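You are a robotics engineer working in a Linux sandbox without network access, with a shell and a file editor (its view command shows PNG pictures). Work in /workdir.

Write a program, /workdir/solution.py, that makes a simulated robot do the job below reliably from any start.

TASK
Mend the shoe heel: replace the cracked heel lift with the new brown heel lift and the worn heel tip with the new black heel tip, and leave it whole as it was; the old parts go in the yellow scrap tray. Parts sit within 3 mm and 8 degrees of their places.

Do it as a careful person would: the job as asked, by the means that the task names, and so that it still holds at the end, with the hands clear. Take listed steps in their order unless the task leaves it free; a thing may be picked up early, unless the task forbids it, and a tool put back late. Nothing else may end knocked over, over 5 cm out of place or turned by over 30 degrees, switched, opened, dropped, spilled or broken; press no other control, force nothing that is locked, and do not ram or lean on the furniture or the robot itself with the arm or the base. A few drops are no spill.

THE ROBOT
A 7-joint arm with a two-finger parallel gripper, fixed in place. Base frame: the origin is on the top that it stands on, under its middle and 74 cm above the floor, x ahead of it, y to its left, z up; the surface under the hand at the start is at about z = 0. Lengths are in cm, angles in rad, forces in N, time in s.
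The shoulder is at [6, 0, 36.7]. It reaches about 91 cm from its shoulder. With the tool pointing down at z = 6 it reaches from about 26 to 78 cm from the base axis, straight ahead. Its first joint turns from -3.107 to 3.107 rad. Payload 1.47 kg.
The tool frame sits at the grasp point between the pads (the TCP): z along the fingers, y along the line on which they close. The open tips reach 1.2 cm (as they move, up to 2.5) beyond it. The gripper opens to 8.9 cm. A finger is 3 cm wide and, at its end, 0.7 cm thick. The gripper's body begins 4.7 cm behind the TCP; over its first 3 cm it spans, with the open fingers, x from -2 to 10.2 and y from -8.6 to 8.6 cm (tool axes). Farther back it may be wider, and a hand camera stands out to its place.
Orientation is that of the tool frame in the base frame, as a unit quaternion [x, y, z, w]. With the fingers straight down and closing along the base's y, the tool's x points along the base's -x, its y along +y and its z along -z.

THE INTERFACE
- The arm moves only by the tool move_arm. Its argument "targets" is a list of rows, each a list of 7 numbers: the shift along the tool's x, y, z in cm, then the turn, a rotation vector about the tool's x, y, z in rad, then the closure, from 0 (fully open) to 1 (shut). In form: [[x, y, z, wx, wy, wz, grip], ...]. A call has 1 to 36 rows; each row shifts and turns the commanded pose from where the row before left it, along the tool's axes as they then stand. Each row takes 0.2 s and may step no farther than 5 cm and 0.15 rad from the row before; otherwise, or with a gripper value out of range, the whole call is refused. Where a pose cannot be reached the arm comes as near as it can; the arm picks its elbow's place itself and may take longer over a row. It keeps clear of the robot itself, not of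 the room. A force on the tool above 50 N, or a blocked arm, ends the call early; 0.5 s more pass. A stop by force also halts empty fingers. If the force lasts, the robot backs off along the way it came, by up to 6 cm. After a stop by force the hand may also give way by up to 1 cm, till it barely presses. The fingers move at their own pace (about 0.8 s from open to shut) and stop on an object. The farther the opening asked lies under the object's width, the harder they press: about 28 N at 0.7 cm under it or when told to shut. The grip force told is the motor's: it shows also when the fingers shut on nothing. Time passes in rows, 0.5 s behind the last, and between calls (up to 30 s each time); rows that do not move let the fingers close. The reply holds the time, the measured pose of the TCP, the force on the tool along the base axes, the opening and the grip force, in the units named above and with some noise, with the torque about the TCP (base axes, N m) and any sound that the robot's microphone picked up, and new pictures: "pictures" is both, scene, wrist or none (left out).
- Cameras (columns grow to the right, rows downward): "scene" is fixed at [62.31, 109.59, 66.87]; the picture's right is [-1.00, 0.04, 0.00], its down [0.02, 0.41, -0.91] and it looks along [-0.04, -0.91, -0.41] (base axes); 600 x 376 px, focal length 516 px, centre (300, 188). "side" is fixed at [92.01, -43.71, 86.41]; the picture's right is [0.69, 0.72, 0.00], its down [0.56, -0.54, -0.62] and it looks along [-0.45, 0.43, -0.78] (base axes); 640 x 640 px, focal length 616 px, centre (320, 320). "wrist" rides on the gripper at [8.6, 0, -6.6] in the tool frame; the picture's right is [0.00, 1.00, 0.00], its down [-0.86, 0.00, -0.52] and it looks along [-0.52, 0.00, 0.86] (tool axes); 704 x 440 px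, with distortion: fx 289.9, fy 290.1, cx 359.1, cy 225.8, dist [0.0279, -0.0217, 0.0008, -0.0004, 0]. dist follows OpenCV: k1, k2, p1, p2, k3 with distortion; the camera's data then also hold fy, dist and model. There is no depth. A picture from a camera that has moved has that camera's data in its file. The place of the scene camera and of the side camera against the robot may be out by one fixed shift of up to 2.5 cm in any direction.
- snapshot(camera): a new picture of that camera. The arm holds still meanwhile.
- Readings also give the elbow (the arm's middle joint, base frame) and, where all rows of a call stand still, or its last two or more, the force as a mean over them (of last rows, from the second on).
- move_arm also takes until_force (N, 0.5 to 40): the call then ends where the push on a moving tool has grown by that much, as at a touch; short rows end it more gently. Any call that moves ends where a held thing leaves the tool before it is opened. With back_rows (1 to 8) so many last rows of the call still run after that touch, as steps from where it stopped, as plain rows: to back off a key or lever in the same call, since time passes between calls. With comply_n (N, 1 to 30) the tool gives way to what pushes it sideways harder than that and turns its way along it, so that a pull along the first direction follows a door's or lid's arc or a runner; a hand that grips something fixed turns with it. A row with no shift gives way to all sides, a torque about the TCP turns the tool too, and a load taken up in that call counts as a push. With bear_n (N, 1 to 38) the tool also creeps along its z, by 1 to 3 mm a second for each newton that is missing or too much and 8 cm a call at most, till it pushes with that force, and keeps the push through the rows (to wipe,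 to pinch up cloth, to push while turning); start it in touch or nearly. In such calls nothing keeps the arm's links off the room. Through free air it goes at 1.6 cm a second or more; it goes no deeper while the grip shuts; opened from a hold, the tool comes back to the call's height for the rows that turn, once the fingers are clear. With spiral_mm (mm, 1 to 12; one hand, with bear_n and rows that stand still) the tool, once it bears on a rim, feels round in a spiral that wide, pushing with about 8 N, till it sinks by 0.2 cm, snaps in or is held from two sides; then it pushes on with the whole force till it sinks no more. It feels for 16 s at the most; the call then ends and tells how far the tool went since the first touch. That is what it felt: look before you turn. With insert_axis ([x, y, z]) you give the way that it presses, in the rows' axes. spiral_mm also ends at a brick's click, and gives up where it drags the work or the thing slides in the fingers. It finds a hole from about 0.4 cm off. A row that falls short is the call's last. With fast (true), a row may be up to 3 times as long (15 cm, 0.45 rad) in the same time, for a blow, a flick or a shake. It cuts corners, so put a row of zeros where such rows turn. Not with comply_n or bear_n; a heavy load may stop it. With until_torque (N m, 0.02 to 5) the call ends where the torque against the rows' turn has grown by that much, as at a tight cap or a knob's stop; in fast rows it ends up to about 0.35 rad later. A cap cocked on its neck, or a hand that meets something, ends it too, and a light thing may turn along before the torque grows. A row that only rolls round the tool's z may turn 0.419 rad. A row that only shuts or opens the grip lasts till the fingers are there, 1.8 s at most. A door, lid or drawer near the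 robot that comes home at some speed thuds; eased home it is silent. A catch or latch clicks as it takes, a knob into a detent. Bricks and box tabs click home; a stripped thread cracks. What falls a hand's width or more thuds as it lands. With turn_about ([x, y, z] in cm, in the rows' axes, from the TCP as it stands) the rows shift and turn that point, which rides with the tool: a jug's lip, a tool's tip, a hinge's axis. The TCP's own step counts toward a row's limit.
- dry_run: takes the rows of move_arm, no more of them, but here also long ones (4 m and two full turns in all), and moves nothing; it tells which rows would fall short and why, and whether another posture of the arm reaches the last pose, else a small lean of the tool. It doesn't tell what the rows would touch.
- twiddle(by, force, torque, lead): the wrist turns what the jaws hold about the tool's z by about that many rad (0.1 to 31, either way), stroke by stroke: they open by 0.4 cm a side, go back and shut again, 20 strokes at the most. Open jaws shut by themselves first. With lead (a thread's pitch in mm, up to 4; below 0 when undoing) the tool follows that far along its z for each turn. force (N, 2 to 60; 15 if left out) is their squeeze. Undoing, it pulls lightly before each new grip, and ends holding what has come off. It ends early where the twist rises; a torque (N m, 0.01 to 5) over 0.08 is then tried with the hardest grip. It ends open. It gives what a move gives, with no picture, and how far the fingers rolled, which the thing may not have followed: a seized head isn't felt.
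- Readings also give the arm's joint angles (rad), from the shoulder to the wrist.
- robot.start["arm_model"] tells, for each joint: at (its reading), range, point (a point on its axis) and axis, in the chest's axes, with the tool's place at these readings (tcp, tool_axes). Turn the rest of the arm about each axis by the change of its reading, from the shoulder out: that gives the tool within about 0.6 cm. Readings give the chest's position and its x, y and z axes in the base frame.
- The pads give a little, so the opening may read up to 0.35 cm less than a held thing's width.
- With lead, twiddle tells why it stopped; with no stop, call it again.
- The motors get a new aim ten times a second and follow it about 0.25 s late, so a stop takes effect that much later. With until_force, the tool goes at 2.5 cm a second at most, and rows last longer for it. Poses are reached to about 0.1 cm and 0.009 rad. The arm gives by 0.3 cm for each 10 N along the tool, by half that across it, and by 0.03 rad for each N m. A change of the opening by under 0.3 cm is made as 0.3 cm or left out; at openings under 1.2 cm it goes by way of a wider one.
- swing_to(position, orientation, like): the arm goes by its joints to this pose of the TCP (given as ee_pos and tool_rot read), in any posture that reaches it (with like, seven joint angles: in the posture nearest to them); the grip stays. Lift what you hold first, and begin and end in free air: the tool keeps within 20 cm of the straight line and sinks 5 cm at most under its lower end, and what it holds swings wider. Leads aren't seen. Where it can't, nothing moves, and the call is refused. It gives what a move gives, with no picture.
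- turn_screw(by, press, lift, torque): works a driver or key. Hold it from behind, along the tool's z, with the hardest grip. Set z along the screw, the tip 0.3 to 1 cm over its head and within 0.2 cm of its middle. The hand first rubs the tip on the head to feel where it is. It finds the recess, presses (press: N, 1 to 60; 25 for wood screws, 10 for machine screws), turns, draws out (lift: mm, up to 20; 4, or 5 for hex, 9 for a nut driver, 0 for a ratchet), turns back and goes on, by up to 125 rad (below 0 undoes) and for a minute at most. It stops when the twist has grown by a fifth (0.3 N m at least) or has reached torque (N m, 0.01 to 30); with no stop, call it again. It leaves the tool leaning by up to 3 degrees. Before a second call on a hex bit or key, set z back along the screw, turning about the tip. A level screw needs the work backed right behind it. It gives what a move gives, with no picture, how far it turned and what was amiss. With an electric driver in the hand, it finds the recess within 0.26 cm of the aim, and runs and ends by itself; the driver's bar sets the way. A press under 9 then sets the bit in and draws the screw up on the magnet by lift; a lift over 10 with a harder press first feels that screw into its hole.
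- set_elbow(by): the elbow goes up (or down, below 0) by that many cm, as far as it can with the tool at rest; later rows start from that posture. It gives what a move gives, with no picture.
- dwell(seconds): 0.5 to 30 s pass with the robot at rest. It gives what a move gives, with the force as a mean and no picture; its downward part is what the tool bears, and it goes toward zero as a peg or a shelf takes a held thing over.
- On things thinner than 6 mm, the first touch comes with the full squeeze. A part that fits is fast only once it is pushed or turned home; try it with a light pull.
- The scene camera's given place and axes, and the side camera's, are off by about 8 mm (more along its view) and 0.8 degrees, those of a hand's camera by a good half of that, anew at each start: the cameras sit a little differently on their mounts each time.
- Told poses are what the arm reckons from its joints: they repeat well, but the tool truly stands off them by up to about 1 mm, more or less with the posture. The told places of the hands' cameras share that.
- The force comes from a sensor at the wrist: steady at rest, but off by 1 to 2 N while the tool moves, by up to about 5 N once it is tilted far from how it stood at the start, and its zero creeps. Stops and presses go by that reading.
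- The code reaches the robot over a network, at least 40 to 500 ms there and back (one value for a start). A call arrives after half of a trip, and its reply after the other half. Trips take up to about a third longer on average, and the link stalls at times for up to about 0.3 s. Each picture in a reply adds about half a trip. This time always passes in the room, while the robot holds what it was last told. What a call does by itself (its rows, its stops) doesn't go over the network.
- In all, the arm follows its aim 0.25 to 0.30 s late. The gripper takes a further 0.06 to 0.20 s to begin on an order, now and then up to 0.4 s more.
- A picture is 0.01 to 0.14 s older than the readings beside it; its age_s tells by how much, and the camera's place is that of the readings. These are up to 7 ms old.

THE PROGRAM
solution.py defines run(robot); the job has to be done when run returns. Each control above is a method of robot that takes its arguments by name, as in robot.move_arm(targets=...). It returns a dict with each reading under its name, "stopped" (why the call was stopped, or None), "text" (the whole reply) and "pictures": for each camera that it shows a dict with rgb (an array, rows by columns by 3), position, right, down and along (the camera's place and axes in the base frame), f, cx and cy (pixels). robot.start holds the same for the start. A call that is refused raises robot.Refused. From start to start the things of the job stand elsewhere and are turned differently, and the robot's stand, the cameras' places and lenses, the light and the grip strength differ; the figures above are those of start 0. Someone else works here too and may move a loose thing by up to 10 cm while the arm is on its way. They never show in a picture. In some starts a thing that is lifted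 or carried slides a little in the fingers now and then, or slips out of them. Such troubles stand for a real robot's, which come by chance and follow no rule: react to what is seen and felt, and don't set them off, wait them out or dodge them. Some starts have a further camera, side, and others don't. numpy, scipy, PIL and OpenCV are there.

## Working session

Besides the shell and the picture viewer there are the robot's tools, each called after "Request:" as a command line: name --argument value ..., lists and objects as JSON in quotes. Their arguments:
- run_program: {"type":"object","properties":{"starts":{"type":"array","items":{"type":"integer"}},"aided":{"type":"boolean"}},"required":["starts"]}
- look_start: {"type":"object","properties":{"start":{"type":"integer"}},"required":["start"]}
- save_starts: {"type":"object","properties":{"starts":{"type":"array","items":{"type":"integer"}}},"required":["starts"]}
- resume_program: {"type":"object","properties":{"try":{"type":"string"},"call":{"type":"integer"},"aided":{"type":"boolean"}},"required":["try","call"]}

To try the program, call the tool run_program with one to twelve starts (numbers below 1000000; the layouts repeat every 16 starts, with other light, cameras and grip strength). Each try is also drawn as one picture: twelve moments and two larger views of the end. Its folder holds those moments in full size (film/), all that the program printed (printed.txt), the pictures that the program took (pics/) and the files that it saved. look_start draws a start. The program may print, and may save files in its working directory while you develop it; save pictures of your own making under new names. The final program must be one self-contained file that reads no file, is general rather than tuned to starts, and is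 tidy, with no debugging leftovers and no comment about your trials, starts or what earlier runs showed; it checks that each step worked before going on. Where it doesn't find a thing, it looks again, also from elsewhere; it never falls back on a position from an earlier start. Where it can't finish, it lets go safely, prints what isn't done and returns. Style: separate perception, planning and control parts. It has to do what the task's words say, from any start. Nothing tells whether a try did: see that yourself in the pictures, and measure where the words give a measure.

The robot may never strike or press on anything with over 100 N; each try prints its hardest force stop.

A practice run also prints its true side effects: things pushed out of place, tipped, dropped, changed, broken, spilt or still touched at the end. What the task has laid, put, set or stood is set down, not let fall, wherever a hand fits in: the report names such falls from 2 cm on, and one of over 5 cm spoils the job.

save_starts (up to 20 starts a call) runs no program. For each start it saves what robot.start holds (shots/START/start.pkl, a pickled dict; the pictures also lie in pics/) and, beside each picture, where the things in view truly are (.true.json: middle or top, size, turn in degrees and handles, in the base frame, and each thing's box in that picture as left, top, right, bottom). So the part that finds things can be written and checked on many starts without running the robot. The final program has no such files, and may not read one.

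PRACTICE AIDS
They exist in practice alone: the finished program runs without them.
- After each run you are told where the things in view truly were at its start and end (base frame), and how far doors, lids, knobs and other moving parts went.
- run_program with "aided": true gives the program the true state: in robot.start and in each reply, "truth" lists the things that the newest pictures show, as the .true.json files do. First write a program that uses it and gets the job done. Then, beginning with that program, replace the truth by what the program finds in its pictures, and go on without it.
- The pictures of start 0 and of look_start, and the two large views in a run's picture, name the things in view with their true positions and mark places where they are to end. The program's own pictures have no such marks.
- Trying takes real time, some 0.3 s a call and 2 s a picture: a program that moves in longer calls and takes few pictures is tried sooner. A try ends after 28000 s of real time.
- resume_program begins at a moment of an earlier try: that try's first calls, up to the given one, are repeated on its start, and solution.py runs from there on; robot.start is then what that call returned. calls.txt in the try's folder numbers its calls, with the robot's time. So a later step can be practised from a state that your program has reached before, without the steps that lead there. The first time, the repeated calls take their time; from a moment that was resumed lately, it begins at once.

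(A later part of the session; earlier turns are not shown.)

View /workdir/view/all_side.png

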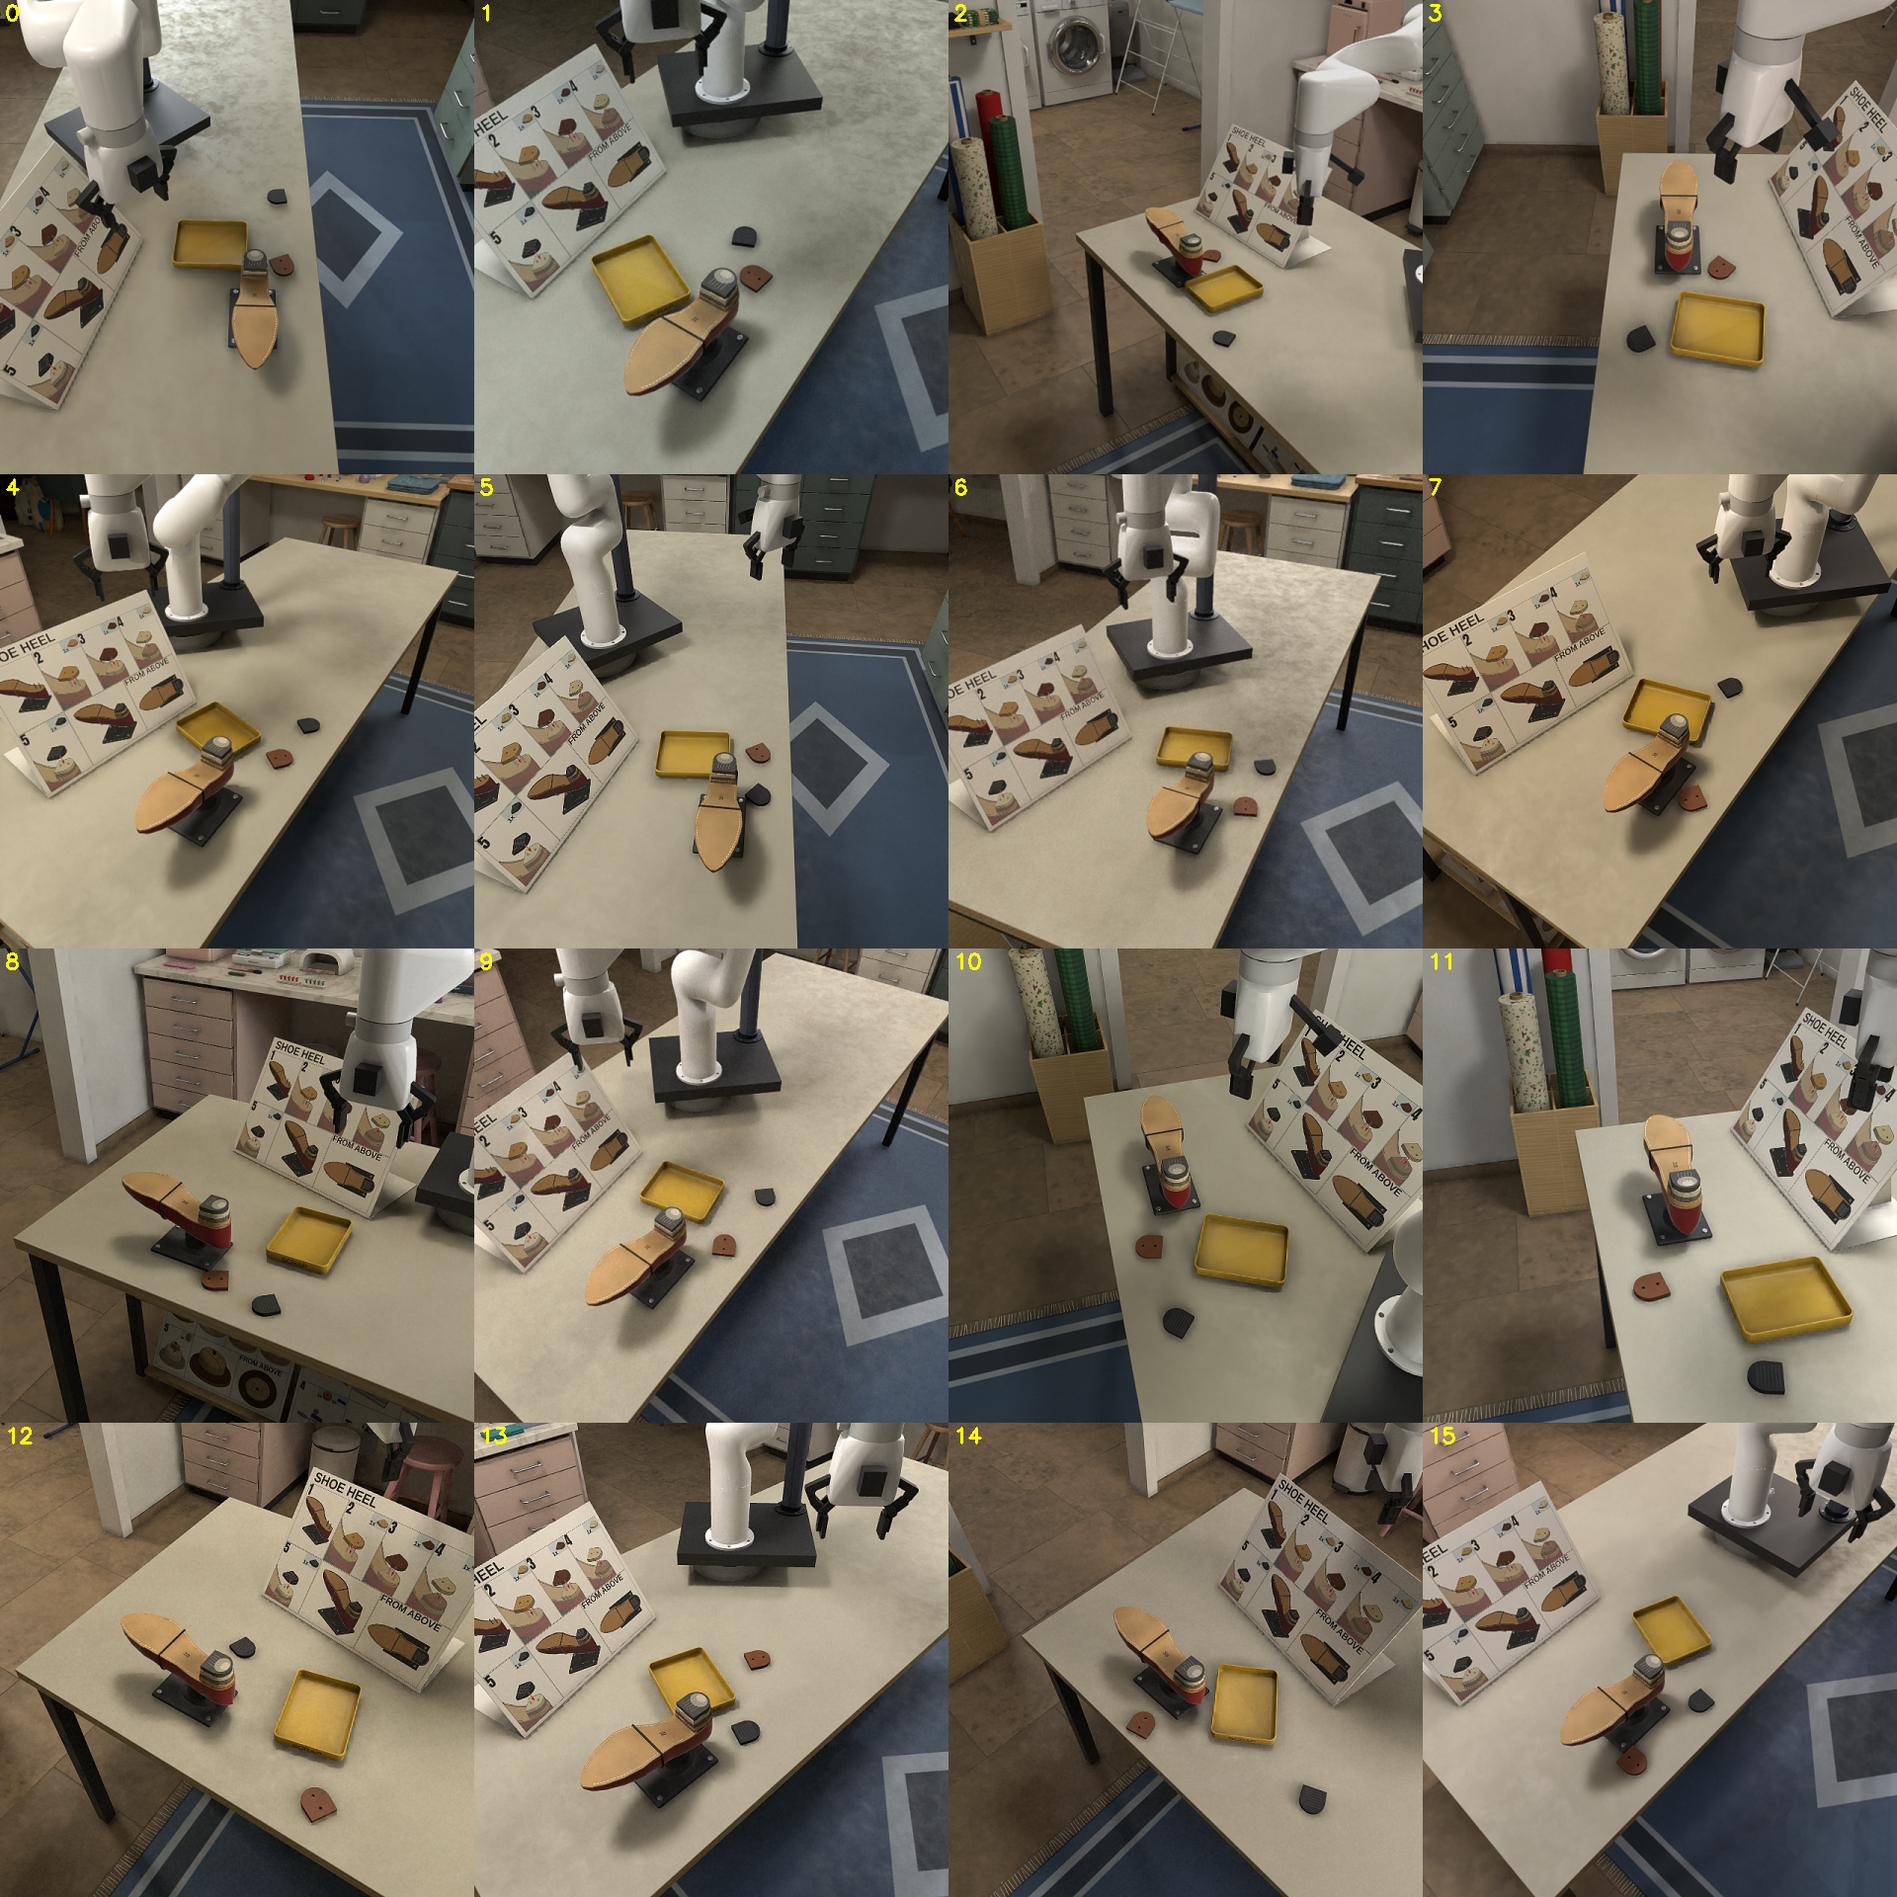

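View /workdir/view/all_wrist.png

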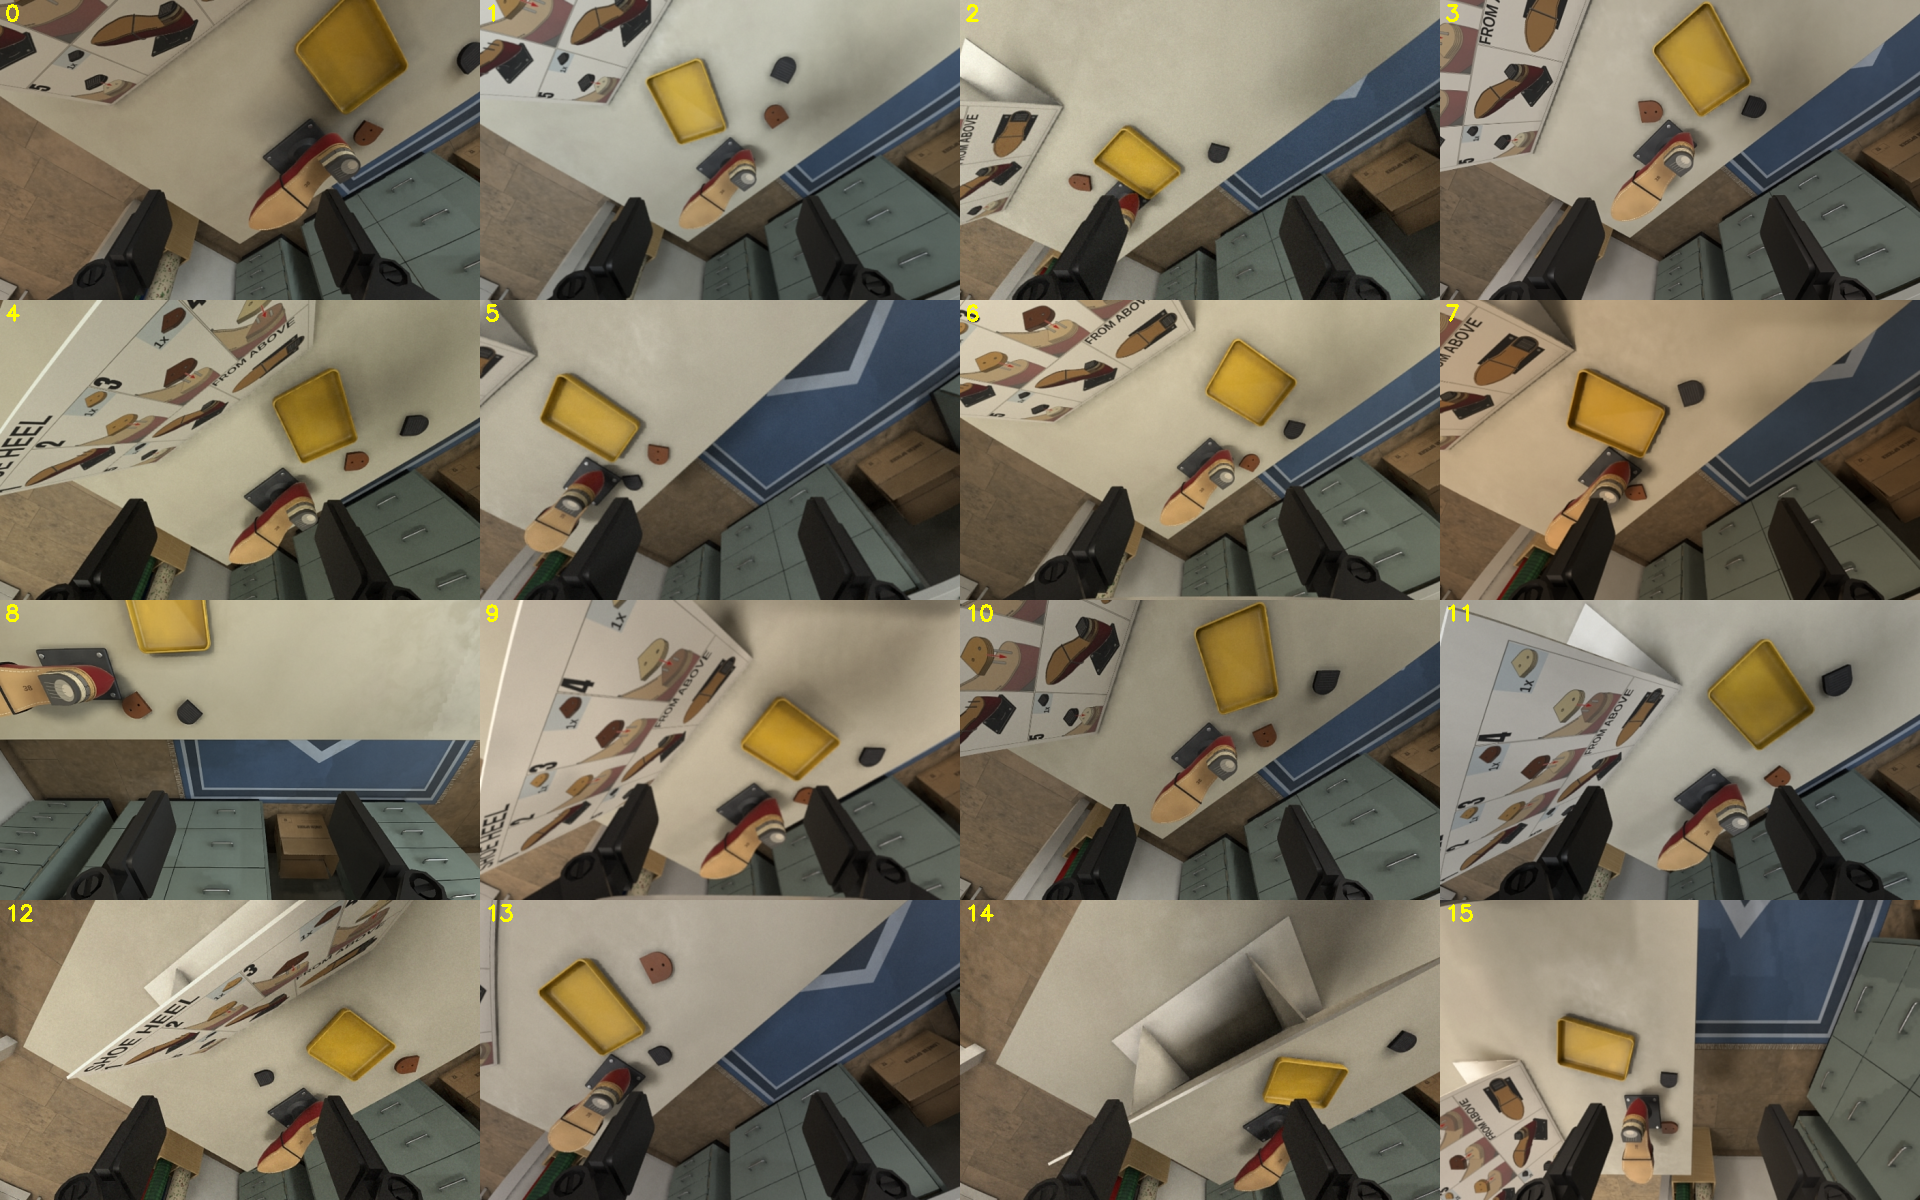

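View /workdir/view/all_scene.png

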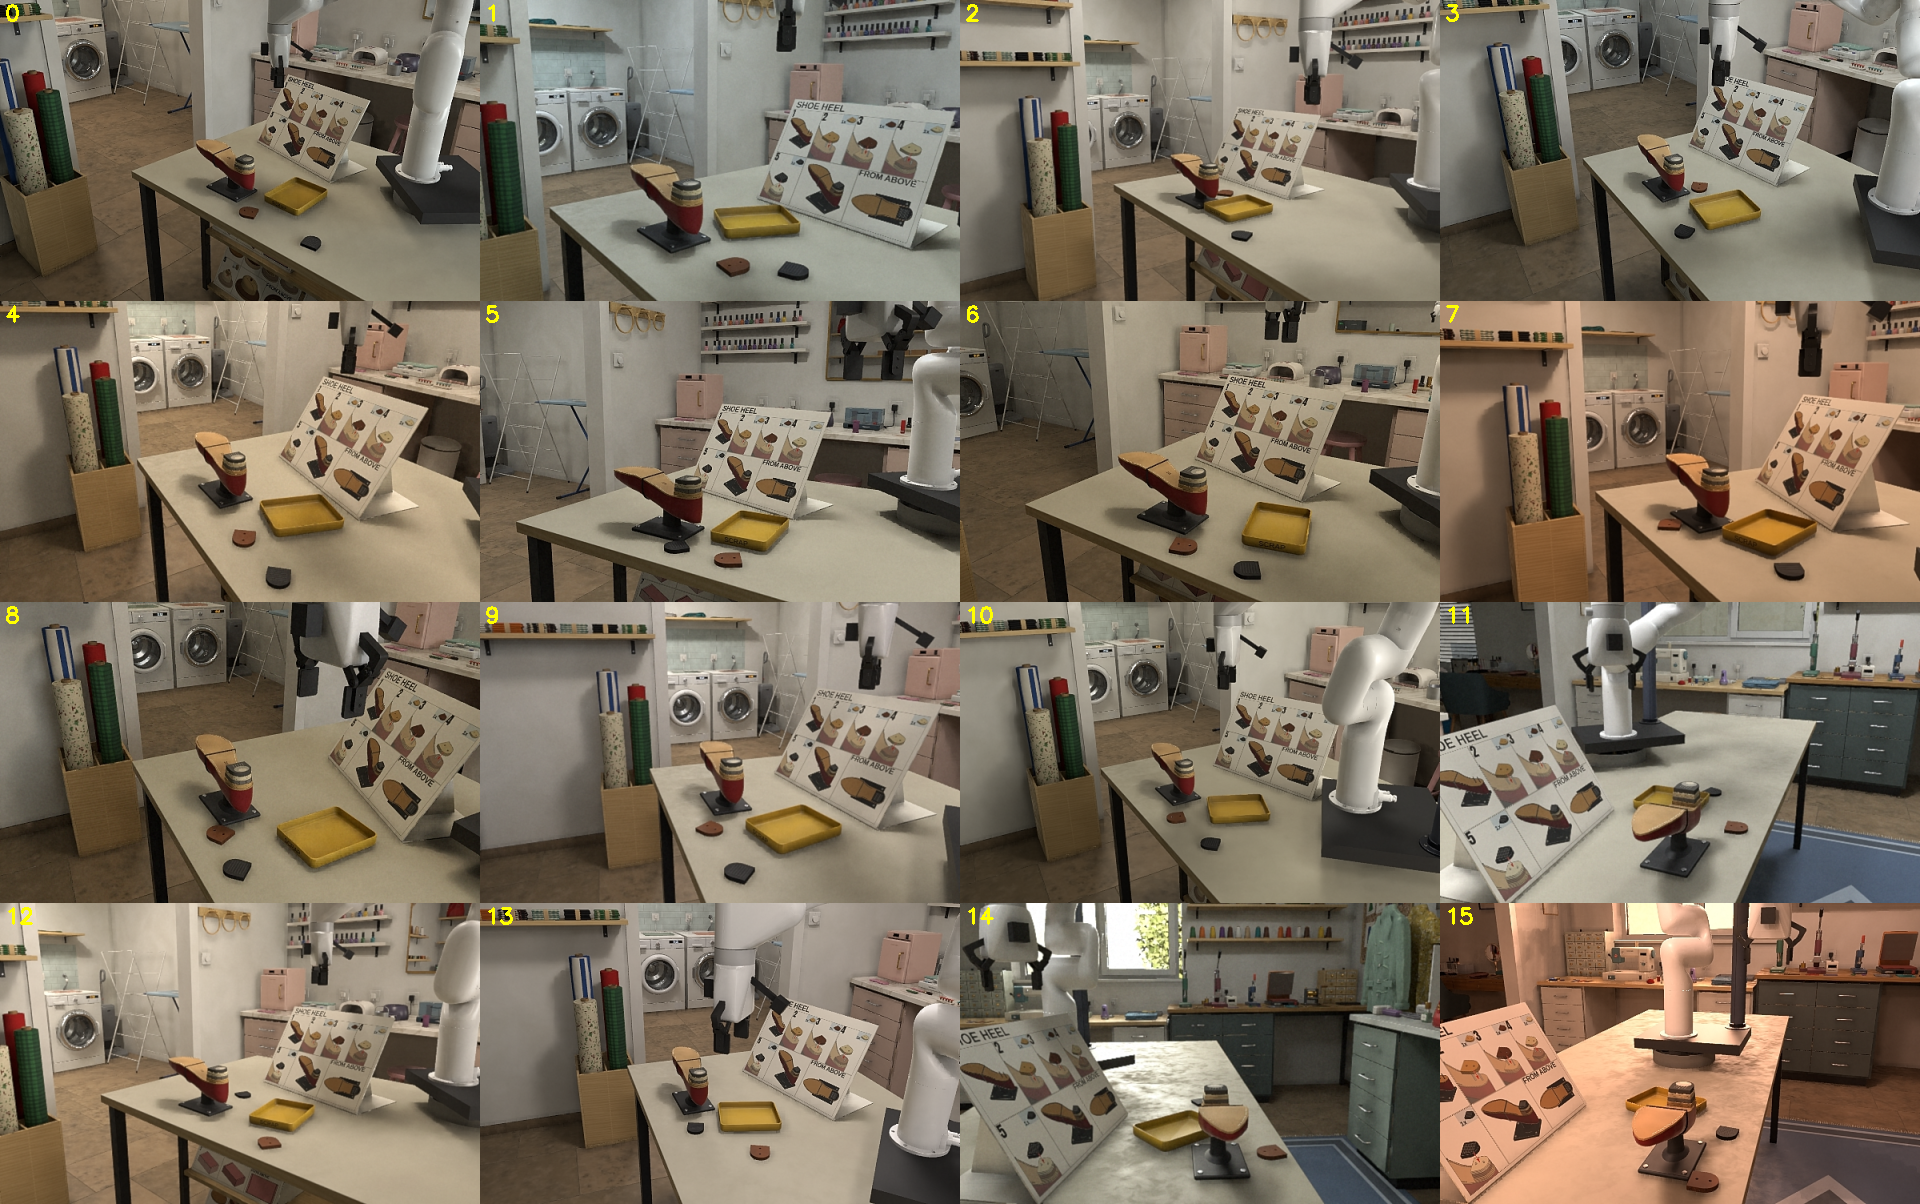

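```bash
cd /workdir; python3 -c "
import cv2,numpy as np
a=cv2.imread('shots/10/pics/000_side.png')[90:420,370:640]
b=cv2.imread('shots/4/pics/000_wrist.png')[0:290,0:480]
c=cv2.imread('shots/8/pics/000_side.png')[280:480,140:340]
a=cv2.resize(a,None,fx=3,fy=3,interpolation=cv2.INTER_CUBIC);c=cv2.resize(c,(990,990),interpolation=cv2.INTER_CUBIC)
cv2.imwrite('view/a.png',np.hstack([a,c]))
"
```

```text
(no output)
```

View /workdir/view/a.png

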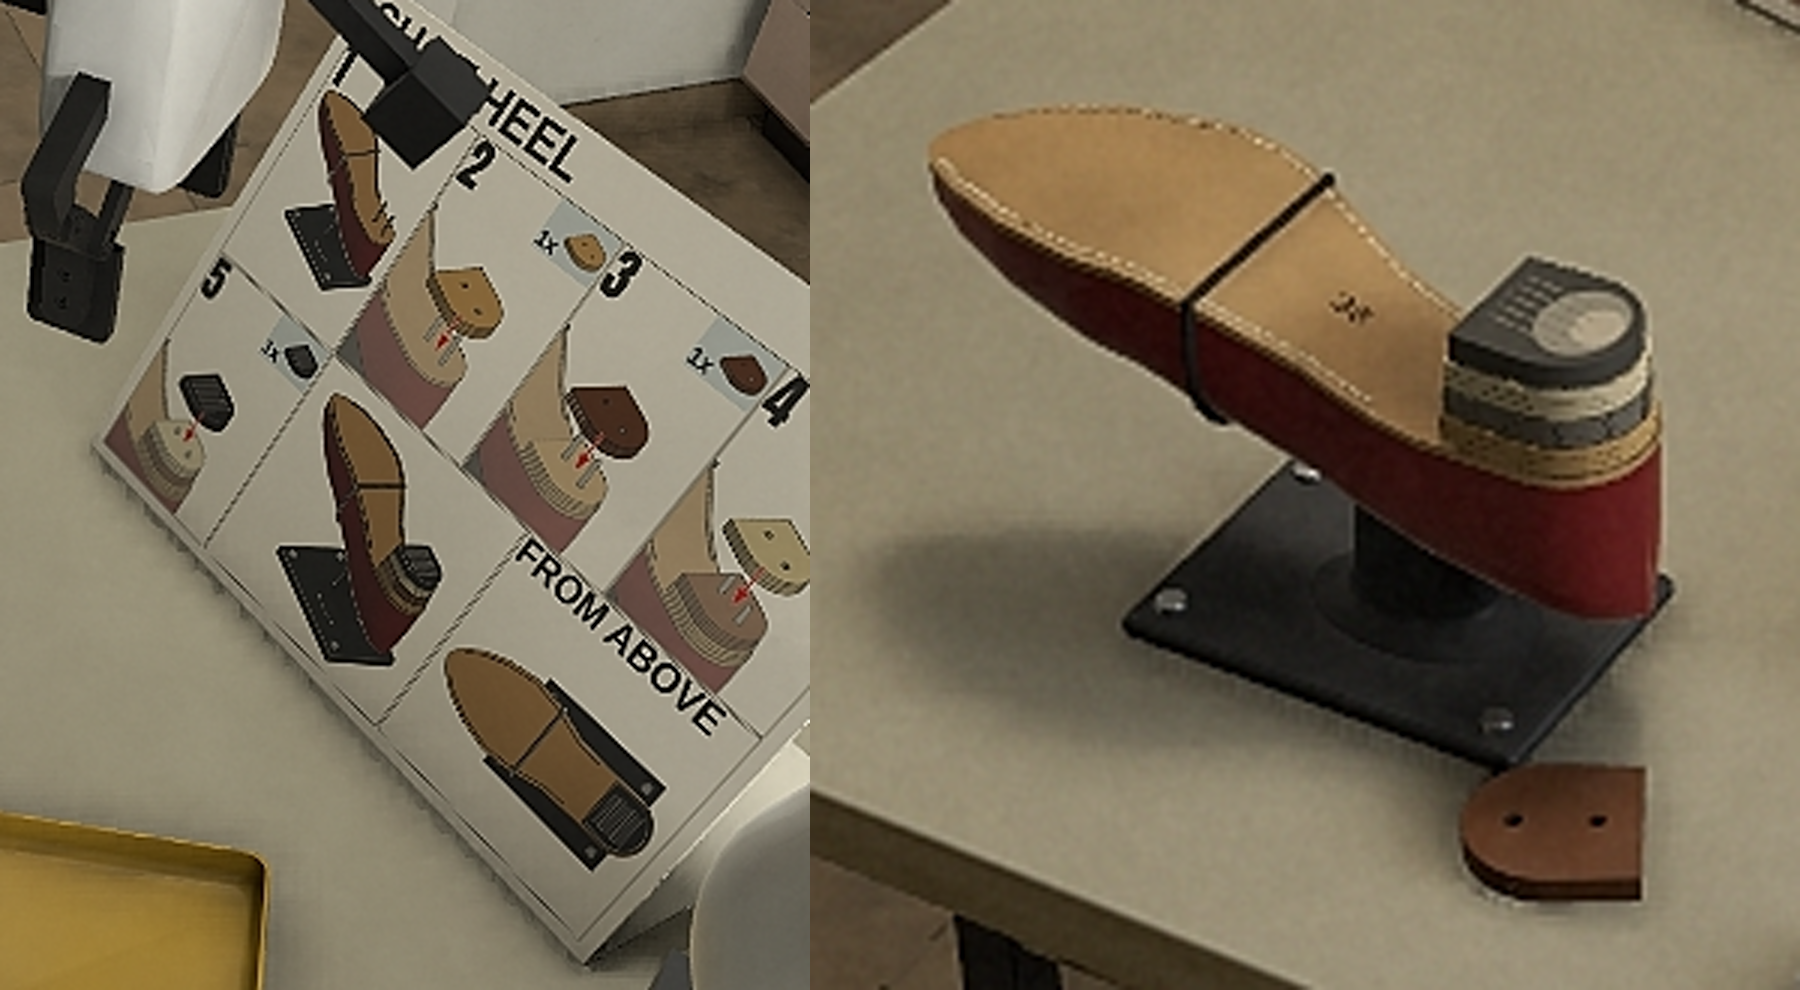

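```bash
mkdir -p /workdir/dev; cd /workdir; cat > dev/lib0.py <<'EOF'
import numpy as np, cv2, pickle, time
from scipy.spatial.transform import Rotation as Rot

def down(yaw):
    """tool pointing down; the tool's x (camera side) points along yaw"""
    c,s=np.cos(yaw),np.sin(yaw)
    return np.array([[c,s,0],[s,-c,0],[0,0,-1.0]])

class Arm:
    def __init__(s,robot):
        s.robot=robot; s.take(robot.start); s.grip=0.0; s.log=[]
        s.cp,s.cR=s.p.copy(),s.R.copy()
    def take(s,r):
        s.r=r; s.p=np.array(r['ee_pos'],float); s.R=Rot.from_quat(r['tool_rot']).as_matrix(); return r
    def rows(s,p,R,grip,step=4.0,turn=0.14,p0=None,R0=None):
        p0=s.p if p0 is None else p0; R0=s.R if R0 is None else R0
        rv=Rot.from_matrix(R0.T@R).as_rotvec()
        n=max(1,int(np.ceil(max(np.linalg.norm(p-p0)/step,np.linalg.norm(rv)/turn))))
        out=[];Rk=R0
        for k in range(n):
            out.append(list(Rk.T@(p-p0)/n)+list(rv/n)+[grip]); Rk=Rk@Rot.from_rotvec(rv/n).as_matrix()
        return [[float(v) for v in r] for r in out]
    def go(s,p,R=None,grip=None,step=4.0,settle=1,**kw):
        R=s.R if R is None else R
        if grip is not None: s.grip=grip
        p=np.array(p,float)
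        rows=s.rows(p,R,s.grip,step)+[[0]*6+[s.grip]]*settle
        while rows:
            r=s.take(s.robot.move_arm(targets=rows[:36],**kw)); rows=rows[36:]
            if r['stopped']: break
        s.show('go',p,R); return r
    def show(s,tag,p=None,R=None):
        r=s.r
        e='' if p is None else 'err %s rot %s'%(np.round(s.p-p,2),np.round(Rot.from_matrix(s.R@R.T).as_rotvec(),4))
        print(tag,'t',r['time'],'p',s.p,e,'F',r['wrist_force'],'M',r['moment'],'open',r['opening'],r['gripper_force'],'stop',r['stopped'])
    def snap(s,tag,cam='wrist'):
        r=s.take(s.robot.snapshot(camera=cam)); s.log.append((tag,r)); return r
    def save(s,name='log.pkl'): pickle.dump(s.log,open(name,'wb'))
EOF
cat > dev/ex1.py <<'EOF'
def run(robot):
    a=Arm(robot)
    print(robot.start['truth'])
    T={t['name']:t for t in (robot.start['truth']['things'] if isinstance(robot.start['truth'],dict) else robot.start['truth'])}
    h=np.array(T['worn heel tip']['centre']); yaw=np.radians(T['worn heel tip']['yaw'])
    R=down(yaw)
    a.go([h[0],h[1],33],R); print(a.r['text']); a.snap('h33')
    a.go([h[0],h[1],22],R); a.snap('h22')
    a.go([h[0],h[1],17],R); a.snap('h17')
    a.go([h[0],h[1],15],R); r=a.snap('h15'); print(r['text']); print(r['truth'])
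    u=np.array([np.cos(yaw),np.sin(yaw),0])
    a.go(np.array([h[0],h[1],18])-u*7,R); a.snap('hover')
    a.go([h[0],h[1],24],R)
    for n in ('black heel tip','brown heel lift'):
        c=np.array(T[n]['centre']); y=np.radians(T[n]['yaw'])
        a.go([c[0],c[1],24],R); a.snap(n+'24')
        if n.startswith('black'):
            a.go([c[0],c[1],10],down(y)); a.snap(n+'10')
            a.go([c[0],c[1],4],down(y)); a.snap(n+'4')
            a.go([c[0],c[1],24],R)
    a.save()
EOF
cat dev/lib0.py dev/ex1.py > solution.py
```

```text
(no output)
```

Request:
run_program --starts '[0]' --aided true

```text
start 0: the program crashed; ended at 5 s after 2 calls; force stops 0; side effects: none; picture: runs/002_start0/film.png
truly, at the start (base frame, cm): beige heel lift middle [57.2, -4.9, 10.1], turned 135.0 degrees; brown heel lift middle [57.0, 5.2, 0.5], turned -22.0 degrees; cream heel lift middle [57.2, -4.9, 11.9], turned 135.0 degrees; black heel tip middle [40.9, 20.0, 0.5], turned -127.0 degrees; cracked heel lift middle [57.2, -4.9, 11.0], turned 135.0 degrees; worn heel tip middle [57.2, -4.9, 12.8], turned 135.0 degrees; heel scrap top [41.5, -3.0, 0.4], turned 135.0 degrees; leaflet middle [31.4, -36.1, 13.3], turned 122.0 degrees; yellow scrap tray middle [41.5, -3.0, 1.3], turned 135.0 degrees
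truly, at the end (base frame, cm): beige heel lift middle [57.2, -4.9, 10.1], turned 135.0 degrees; brown heel lift middle [57.0, 5.2, 0.5], turned -22.0 degrees; cream heel lift middle [57.2, -4.9, 11.9], turned 135.0 degrees; black heel tip middle [40.9, 20.0, 0.5], turned -127.0 degrees; cracked heel lift middle [57.2, -4.9, 11.0], turned 135.0 degrees; worn heel tip middle [57.2, -4.9, 12.8], turned 135.0 degrees; heel scrap top [41.5, -3.0, 0.4], turned 135.0 degrees; yellow scrap tray middle [41.5, -3.0, 1.3], turned 135.0 degrees
[{'name': 'beige heel lift', 'centre': [57.2, -4.9, 10.1], 'size': [5.4, 5.2, 0.9], 'yaw': 135.0, 'tilt': 0, 'foot_top_z': [9.6, 10.5]}, {'name': 'brown heel lift', 'centre': [57.0, 5.2, 0.5], 'size': [5.2, 5.0, 0.9], 'yaw': -22.0, 'tilt': 0, 'foot_top_z': [0.0, 0.9]}, {'name': 'cream heel lift', 'centre': [57.2, -4.9, 11.9], 'size': [5.0, 4.8, 0.9], 'yaw': 135.0, 'tilt': 0, 'foot_top_z': [11.4, 12.3]}, {'name': 'black heel tip', 'centre': [40.9, 20.0, 0.5], 'size': [4.8, 4.7, 0.9], 'yaw': -127.0, 'tilt': 0, 'foot_top_z': [0.0, 0.9]}, {'name': 'cracked heel lift', 'centre': [57.2, -4.9, 11.0], 'size': [5.2, 5.0, 0.9], 'yaw': 135.0, 'tilt': 0, 'foot_top_z': [10.5, 11.4]}, {'name': 'worn heel tip', 'centre': [57.2, -4.9, 12.8], 'size': [4.8, 4.7, 0.9], 'yaw': 135.0, 'tilt': 0, 'foot_top_z': [12.3, 13.2]}, {'name': 'heel scrap', 'top': [41.5, -3.0, 0.4], 'size': [12.4, 16.4], 'yaw': 135.0}, {'name': 'leaflet', 'centre': [31.4, -36.1, 13.3], 'size': [42.0, 19.3, 26.5], 'yaw': 122.0, 'tilt': 0, 'foot_top_z': [0.0, 26.5]}, {'name': 'yellow scrap tray', 'centre': [41.5, -3.0, 1.3], 'size': [13.0, 17.0, 2.5], 'yaw': 135.0, 'tilt': 0, 'foot_top_z': [0.0, 2.5]}]
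go t 4.7 p [57.19 -5.02 33.06] err [-0.01 -0.12  0.06] rot [ 0.0029 -0.0034  0.004 ] F [-0.4, -0.3, 0.1] M [0.05, -0.06, 0.0] open 8.87 0.0 stop None
time: 4.7
ee_pos: [57.19, -5.02, 33.06]
tool_rot: [0.381, 0.925, 0.002, 0.001]
wrist_force: [-0.4, -0.3, 0.1]
moment: [0.05, -0.06, 0.0]
opening: 8.87
gripper_force: 0.0
joint angles: [-2.173, -1.344, 1.204, 1.749, 1.272, 1.878, 3.054]
elbow: [26.02, 20.41, 45.11]
joints allow a turn about the tool's z of: [0.0, -6.283]
chest position: [-0.01, 0.0, 36.7]
chest axes: [[1.0, 0.0, 0.0], [0.0, 1.0, 0.0], [0.0, 0.0, 1.0]]
Traceback (most recent call last):
  File "solution.py", line 45, in run
    a.go([h[0],h[1],33],R); print(a.r['text']); a.snap('h33')
                                                ~~~~~~^^^^^^^
  File "solution.py", line 37, in snap
    r=s.take(s.robot.snapshot(camera=cam)); s.log.append((tag,r)); return r
  File "solution.py", line 14, in take
    s.r=r; s.p=np.array(r['ee_pos'],float); s.R=Rot.from_quat(r['tool_rot']).as_matrix(); return r
                        ~^^^^^^^^^^
KeyError: 'ee_pos'
```

```bash
cd /workdir; cat > dev/lib0.py <<'EOF'
import numpy as np, cv2, pickle, time
from scipy.spatial.transform import Rotation as Rot

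def wrap(a): return (a+np.pi)%(2*np.pi)-np.pi
def down(yaw):
    """tool pointing down; the tool's x (camera side) points along yaw"""
    c,s=np.cos(yaw),np.sin(yaw)
    return np.array([[c,s,0],[s,-c,0],[0,0,-1.0]])
def unit(yaw): return np.array([np.cos(yaw),np.sin(yaw),0.0])

class Arm:
    def __init__(s,robot):
        s.robot=robot; s.take(robot.start); s.grip=0.0; s.log=[]
    def take(s,r):
        s.r=r; s.p=np.array(r['ee_pos'],float); s.R=Rot.from_quat(r['tool_rot']).as_matrix(); s.q=np.array(r['joint angles']); return r
    @property
    def yaw(s): return np.arctan2(s.R[1,0],s.R[0,0])
    def rows(s,p,yaw,grip,step=4.0,turn=0.14):
        y0=s.yaw
        az0=np.arctan2(s.p[1],s.p[0]-6); az=np.arctan2(p[1],p[0]-6)
        r0=s.q[6]+wrap(az0-y0-s.q[6]); r1=wrap(az-yaw)
        dy=(az-az0)-(r1-r0)
        n=max(1,int(np.ceil(max(np.linalg.norm(p-s.p)/step,abs(dy)/turn))))
        out=[];Rk=s.R
        for k in range(n):
            Rn=down(y0+dy*(k+1)/n)
            out.append(list(Rk.T@(p-s.p)/n)+list(Rot.from_matrix(Rk.T@Rn).as_rotvec())+[grip]); Rk=Rn
        return [[float(v) for v in r] for r in out]
    def go(s,p,yaw=None,grip=None,step=4.0,settle=1,**kw):
        yaw=s.yaw if yaw is None else yaw
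        if grip is not None: s.grip=grip
        p=np.array(p,float)
        rows=s.rows(p,yaw,s.grip,step)+[[0]*6+[s.grip]]*settle
        while rows:
            r=s.take(s.robot.move_arm(targets=rows[:36],**kw)); rows=rows[36:]
            if r['stopped']: break
        s.show('go',p,down(yaw)); return r
    def do(s,rows,tag='do',**kw):
        r=s.take(s.robot.move_arm(targets=[[float(v) for v in x] for x in rows],**kw)); s.grip=rows[-1][6]; s.show(tag); return r
    def show(s,tag,p=None,R=None):
        r=s.r
        e='' if p is None else 'err %s rot %s'%(np.round(s.p-p,2),np.round(Rot.from_matrix(s.R@R.T).as_rotvec(),4))
        print(tag,'t',r['time'],'p',s.p,e,'F',r['wrist_force'],'M',r['moment'],'open',r['opening'],r['gripper_force'],'stop',r['stopped'],'q',np.round(s.q,2))
    def snap(s,tag,cam='wrist'):
        r=s.robot.snapshot(camera=cam); s.log.append((tag,s.r,r)); return r
    def save(s,name='log.pkl'): pickle.dump(s.log,open(name,'wb'))
EOF
cat > dev/ex1.py <<'EOF'
def run(robot):
    a=Arm(robot)
    T={t['name']:t for t in robot.start['truth']}
    h=np.array(T['worn heel tip']['centre']); yaw=np.radians(T['worn heel tip']['yaw'])
    u=unit(yaw)
    a.go([h[0],h[1],33],yaw+np.pi); print(a.r['text']); r=a.snap('t33'); print(r.keys(), r['text'])
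    a.go([h[0],h[1],22]); a.snap('t22'); a.snap('s','side');a.snap('s','scene')
    a.go([h[0],h[1],17]); a.snap('t17');a.snap('s','scene')
    a.go([h[0],h[1],25],yaw+np.pi/2+np.pi); a.snap('side25')
    a.go([h[0],h[1],18]); a.snap('side18')
    a.go([h[0],h[1],25],yaw+2*np.pi); a.snap('h25')
    a.go([h[0],h[1],17]); a.snap('h17')
    a.go(np.array([h[0],h[1],24])-u*7); a.snap('hover')
    a.go([h[0],h[1],24])
    for n in ('black heel tip','brown heel lift'):
        c=np.array(T[n]['centre']); y=np.radians(T[n]['yaw'])
        a.go([c[0],c[1],24],y); a.snap(n+'24')
        if n.startswith('black'):
            a.go([c[0],c[1],10]); a.snap(n+'10')
            a.go([c[0],c[1],4]); a.snap(n+'4')
            a.go([c[0],c[1],24])
    a.save()
EOF
cat dev/lib0.py dev/ex1.py > solution.py
```

```text
(no output)
```

Request:
run_program --starts '[0]' --aided true

```text
start 0: the program ran to its end; ended at 36 s after 29 calls; force stops 0; side effects: none; picture: runs/003_start0/film.png
truly, at the start (base frame, cm): beige heel lift middle [57.2, -4.9, 10.1], turned 135.0 degrees; brown heel lift middle [57.0, 5.2, 0.5], turned -22.0 degrees; cream heel lift middle [57.2, -4.9, 11.9], turned 135.0 degrees; black heel tip middle [40.9, 20.0, 0.5], turned -127.0 degrees; cracked heel lift middle [57.2, -4.9, 11.0], turned 135.0 degrees; worn heel tip middle [57.2, -4.9, 12.8], turned 135.0 degrees; heel scrap top [41.5, -3.0, 0.4], turned 135.0 degrees; leaflet middle [31.4, -36.1, 13.3], turned 122.0 degrees; yellow scrap tray middle [41.5, -3.0, 1.3], turned 135.0 degrees
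truly, at the end (base frame, cm): beige heel lift middle [57.2, -4.9, 10.1], turned 135.0 degrees; brown heel lift middle [57.0, 5.2, 0.5], turned -22.0 degrees; cream heel lift middle [57.2, -4.9, 11.9], turned 135.0 degrees; black heel tip middle [40.9, 20.0, 0.5], turned -127.0 degrees; cracked heel lift middle [57.2, -4.9, 11.0], turned 135.0 degrees; worn heel tip middle [57.2, -4.9, 12.8], turned 135.0 degrees; heel scrap top [41.5, -3.0, 0.4], turned 135.0 degrees; yellow scrap tray middle [41.5, -3.0, 1.3], turned 135.0 degrees
 rot [0.     0.     0.0018] F [-0.2, 0.3, -0.2] M [-0.04, -0.02, 0.0] open 8.87 0.0 stop None q [-0.29  0.28  0.2   2.02 -0.08  0.85  0.74]
go t 7.4 p [57.15 -4.85 17.02] err [-0.05  0.05  0.02] rot [ 0.      0.     -0.0018] F [-0.4, 0.0, -0.3] M [-0.01, -0.06, 0.0] open 8.87 0.1 stop None q [-0.27  0.37  0.19  2.05 -0.1   0.73  0.76]
go t 10.9 p [57.26 -4.96 25.07] err [ 0.06 -0.06  0.07] rot [-0.0029 -0.0034  0.0005] F [0.0, 0.2, -0.1] M [-0.02, 0.0, 0.0] open 8.87 0.1 stop None q [-0.52  0.25  0.45  1.98 -0.14  0.93 -0.78]
go t 12.3 p [57.12 -4.88 18.01] err [-0.08  0.02  0.01] rot [ 0.0048  0.0041 -0.    ] F [-0.5, 0.1, 0.1] M [-0.01, -0.07, 0.0] open 8.87 0.0 stop None q [-0.49  0.38  0.41  2.04 -0.2   0.77 -0.74]
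go t 15.7 p [57.26 -4.87 24.98] err [ 0.06  0.03 -0.02] rot [-0.0029  0.0034  0.0058] F [-0.2, 0.1, -0.1] M [0.0, -0.02, 0.0] open 8.87 0.0 stop None q [-0.76  0.3   0.72  1.97 -0.25  0.95 -2.28]
go t 17.0 p [57.21 -4.93 16.94] err [ 0.01 -0.03 -0.06] rot [ 0.0059 -0.0067 -0.0018] F [-0.2, 0.2, 0.3] M [-0.02, -0.03, 0.0] open 8.87 0.1 stop None q [-0.7   0.45  0.64  2.05 -0.38  0.76 -2.2 ]
go t 18.6 p [62.14 -9.76 24.07] err [-0.01  0.09  0.07] rot [-0.0029  0.0034  0.    ] F [-0.4, -0.1, -0.3] M [0.01, -0.05, 0.0] open 8.87 0.2 stop None q [-0.7   0.5   0.63  1.73 -0.34  1.02 -2.31]
go t 19.9 p [57.21 -4.94 23.95] err [ 0.01 -0.04 -0.05] rot [-0.0037  0.0015  0.    ] F [-0.4, 0.2, -0.2] M [-0.04, -0.05, 0.0] open 8.87 0.1 stop None q [-0.74  0.31  0.7   1.99 -0.26  0.92 -2.27]
go t 27.4 p [41.09 20.02 23.92] err [ 0.19  0.02 -0.08] rot [ 0.0018  0.0009 -0.0031] F [-0.3, 0.3, -0.1] M [-0.04, -0.05, 0.0] open 8.87 0.0 stop None q [-0.47 -0.17  0.97  2.41  0.19  0.83  2.59]
go t 29.1 p [40.94 20.05 10.  ] err [0.04 0.05 0.  ] rot [ 0.0009 -0.0018 -0.0018] F [-0.3, 0.3, 0.3] M [-0.04, -0.04, 0.0] open 8.87 0.0 stop None q [-0.1   0.32  0.56  2.48 -0.43  0.42  3.06]
go t 30.5 p [40.91 19.95  4.01] err [ 0.01 -0.05  0.01] rot [-0.     -0.0045 -0.    ] F [0.0, -0.1, 0.1] M [0.01, 0.0, 0.0] open 8.87 0.0 stop None q [ 0.24  0.48  0.21  2.45 -0.43  0.24  3.06]
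go t 32.5 p [40.88 20.07 24.05] err [-0.02  0.07  0.05] rot [ 0.0009  0.0027 -0.    ] F [-0.1, 0.1, -0.1] M [-0.01, -0.01, 0.0] open 8.87 0.0 stop None q [ 0.2  -0.11  0.32  2.42  0.05  0.82  2.7 ]
go t 36.1 p [57.1   5.16 24.07] err [ 0.1  -0.04  0.07] rot [ 0.0039 -0.0008 -0.0002] F [-0.4, -0.1, 0.2] M [0.0, -0.04, -0.02] open 8.87 0.1 stop None q [-0.05  0.24  0.16  2.   -0.04  0.9   0.52]
```

```bash
cd /workdir; ls -R runs/003_start0 | head -70; head -c 2500 runs/003_start0/printed.txt
```

```text
runs/003_start0:
calls.txt
film
film.png
log.pkl
pics
printed.txt
solution.py

runs/003_start0/film:
00_0s.png
01_6s.png
02_6s.png
03_6s.png
04_8s.png
05_8s.png
06_16s.png
07_16s.png
08_27s.png
09_32s.png
10_32s.png
11_36s.png

runs/003_start0/pics:
000_scene.json
000_scene.png
000_side.json
000_side.png
000_wrist.json
000_wrist.png
002_wrist.json
002_wrist.png
005_wrist.json
005_wrist.png
006_side.json
006_side.png
007_scene.json
007_scene.png
009_wrist.json
009_wrist.png
010_scene.json
010_scene.png
012_wrist.json
012_wrist.png
014_wrist.json
014_wrist.png
017_wrist.json
017_wrist.png
019_wrist.json
019_wrist.png
021_wrist.json
021_wrist.png
025_wrist.json
025_wrist.png
027_wrist.json
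027_wrist.png
029_wrist.json
029_wrist.png
033_wrist.json
033_wrist.png
go t 4.2 p [57.21 -4.92 33.08] err [ 0.01 -0.02  0.08] rot [ 0.      0.     -0.0023] F [-0.6, -0.2, 0.2] M [0.03, -0.09, 0.0] open 8.87 0.0 stop None q [-0.3   0.15  0.22  1.85 -0.04  1.14  0.72]
time: 4.2
ee_pos: [57.21, -4.92, 33.08]
tool_rot: [0.924, -0.384, 0.0, 0.0]
wrist_force: [-0.6, -0.2, 0.2]
moment: [0.03, -0.09, 0.0]
opening: 8.87
gripper_force: 0.0
joint angles: [-0.305, 0.15, 0.223, 1.854, -0.037, 1.141, 0.717]
elbow: [15.32, -1.69, 64.91]
joints allow a turn about the tool's z of: [2.269, -3.84]
chest position: [-0.01, 0.0, 36.7]
chest axes: [[1.0, 0.0, 0.0], [0.0, 1.0, 0.0], [0.0, 0.0, 1.0]]
dict_keys(['stopped', 'text', 'taken', 'truth', 'pictures']) taken
go t 5.8 p [57.21 -4.89 21.94] err [ 0.01  0.01 -0.06] rot [0.     0.     0.0018] F [-0.2, 0.3, -0.2] M [-0.04, -0.02, 0.0] open 8.87 0.0 stop None q [-0.29  0.28  0.2   2.02 -0.08  0.85  0.74]
go t 7.4 p [57.15 -4.85 17.02] err [-0.05  0.05  0.02] rot [ 0.      0.     -0.0018] F [-0.4, 0.0, -0.3] M [-0.01, -0.06, 0.0] open 8.87 0.1 stop None q [-0.27  0.37  0.19  2.05 -0.1   0.73  0.76]
go t 10.9 p [57.26 -4.96 25.07] err [ 0.06 -0.06  0.07] rot [-0.0029 -0.0034  0.0005] F [0.0, 0.2, -0.1] M [-0.02, 0.0, 0.0] open 8.87 0.1 stop None q [-0.52  0.25  0.45  1.98 -0.14  0.93 -0.78]
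go t 12.3 p [57.12 -4.88 18.01] err [-0.08  0.02  0.01] rot [ 0.0048  0.0041 -0.    ] F [-0.5, 0.1, 0.1] M [-0.01, -0.07, 0.0] open 8.87 0.0 stop None q [-0.49  0.38  0.41  2.04 -0.2   0.77 -0.74]
go t 15.7 p [57.26 -4.87 24.98] err [ 0.06  0.03 -0.02] rot [-0.0029  0.0034  0.0058] F [-0.2, 0.1, -0.1] M [0.0, -0.02, 0.0] open 8.87 0.0 stop None q [-0.76  0.3   0.72  1.97 -0.25  0.95 -2.28]
go t 17.0 p [57.21 -4.93 16.94] err [ 0.01 -0.03 -0.06] rot [ 0.0059 -0.0067 -0.0018] F [-0.2, 0.2, 0.3] M [-0.02, -0.03, 0.0] open 8.87 0.1 stop None q [-0.7   0.45  0.64  2.05 -0.38  0.76 -2.2 ]
go t 18.6 p [62.14 -9.76 24.07] err [-0.01  0.09  0.07] rot [-0.0029  0.0034  0.    ] F [-0.4, -0.1, -0.3] M [0.01, -0.05, 0.0] open 8.87 0.2 stop None q [-0.7   0.5   0.63  1.73 -0.34  1.02 -2.31]
go t 19.9 p [57.21 -4.94 23.95] err [ 0.01 -0.04 -0.05] rot [-0.0037  0.0015  0.    ] F [-0.4, 0.2, -0.2] M [-0.04, -0.05, 0.0] open 8.87 0.1 stop None q [-0.74  0.31  0.7   1.99 -0.26  0.92 -2.27]
go t 27.4 p [41.09 20.02 23.92] err [ 0.19  0.02 -0.08] rot [ 0.0018  0.0009 -0.0031] F [-0.3, 0.3, -0.1] M [-0.04, -0.05, 0.0] open 8.87 0.0 stop None q [-0.47 -0.17  0.97  2.41  0.19  0.83  2.59]
go t 29.1 p [40.94 20.05 10.  ] err [0.04 0.05 0.
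```

```bash
cd /workdir; cat > dev/mont.py <<'EOF'
import sys,cv2,numpy as np
out=sys.argv[1]; cols=int(sys.argv[2]); sc=float(sys.argv[3]); fs=sys.argv[4:]
ims=[]
for f in fs:
    im=cv2.imread(f); im=cv2.resize(im,None,fx=sc,fy=sc,interpolation=cv2.INTER_CUBIC if sc>1 else cv2.INTER_AREA)
    cv2.putText(im,'/'.join(f.split('/')[-3::2]),(5,16),0,0.5,(0,255,255),1); ims.append(im)
H=max(i.shape[0] for i in ims);W=max(i.shape[1] for i in ims)
ims=[cv2.copyMakeBorder(i,0,H-i.shape[0],0,W-i.shape[1],cv2.BORDER_CONSTANT) for i in ims]
while len(ims)%cols: ims.append(np.zeros_like(ims[0]))
cv2.imwrite(out,np.vstack([np.hstack(ims[r:r+cols]) for r in range(0,len(ims),cols)]))
EOF
python3 dev/mont.py view/a.png 3 0.95 runs/003_start0/pics/0{02,05,09,12,14,17,19,21,25,27,29,33}_wrist.png
```

```text
(no output)
```

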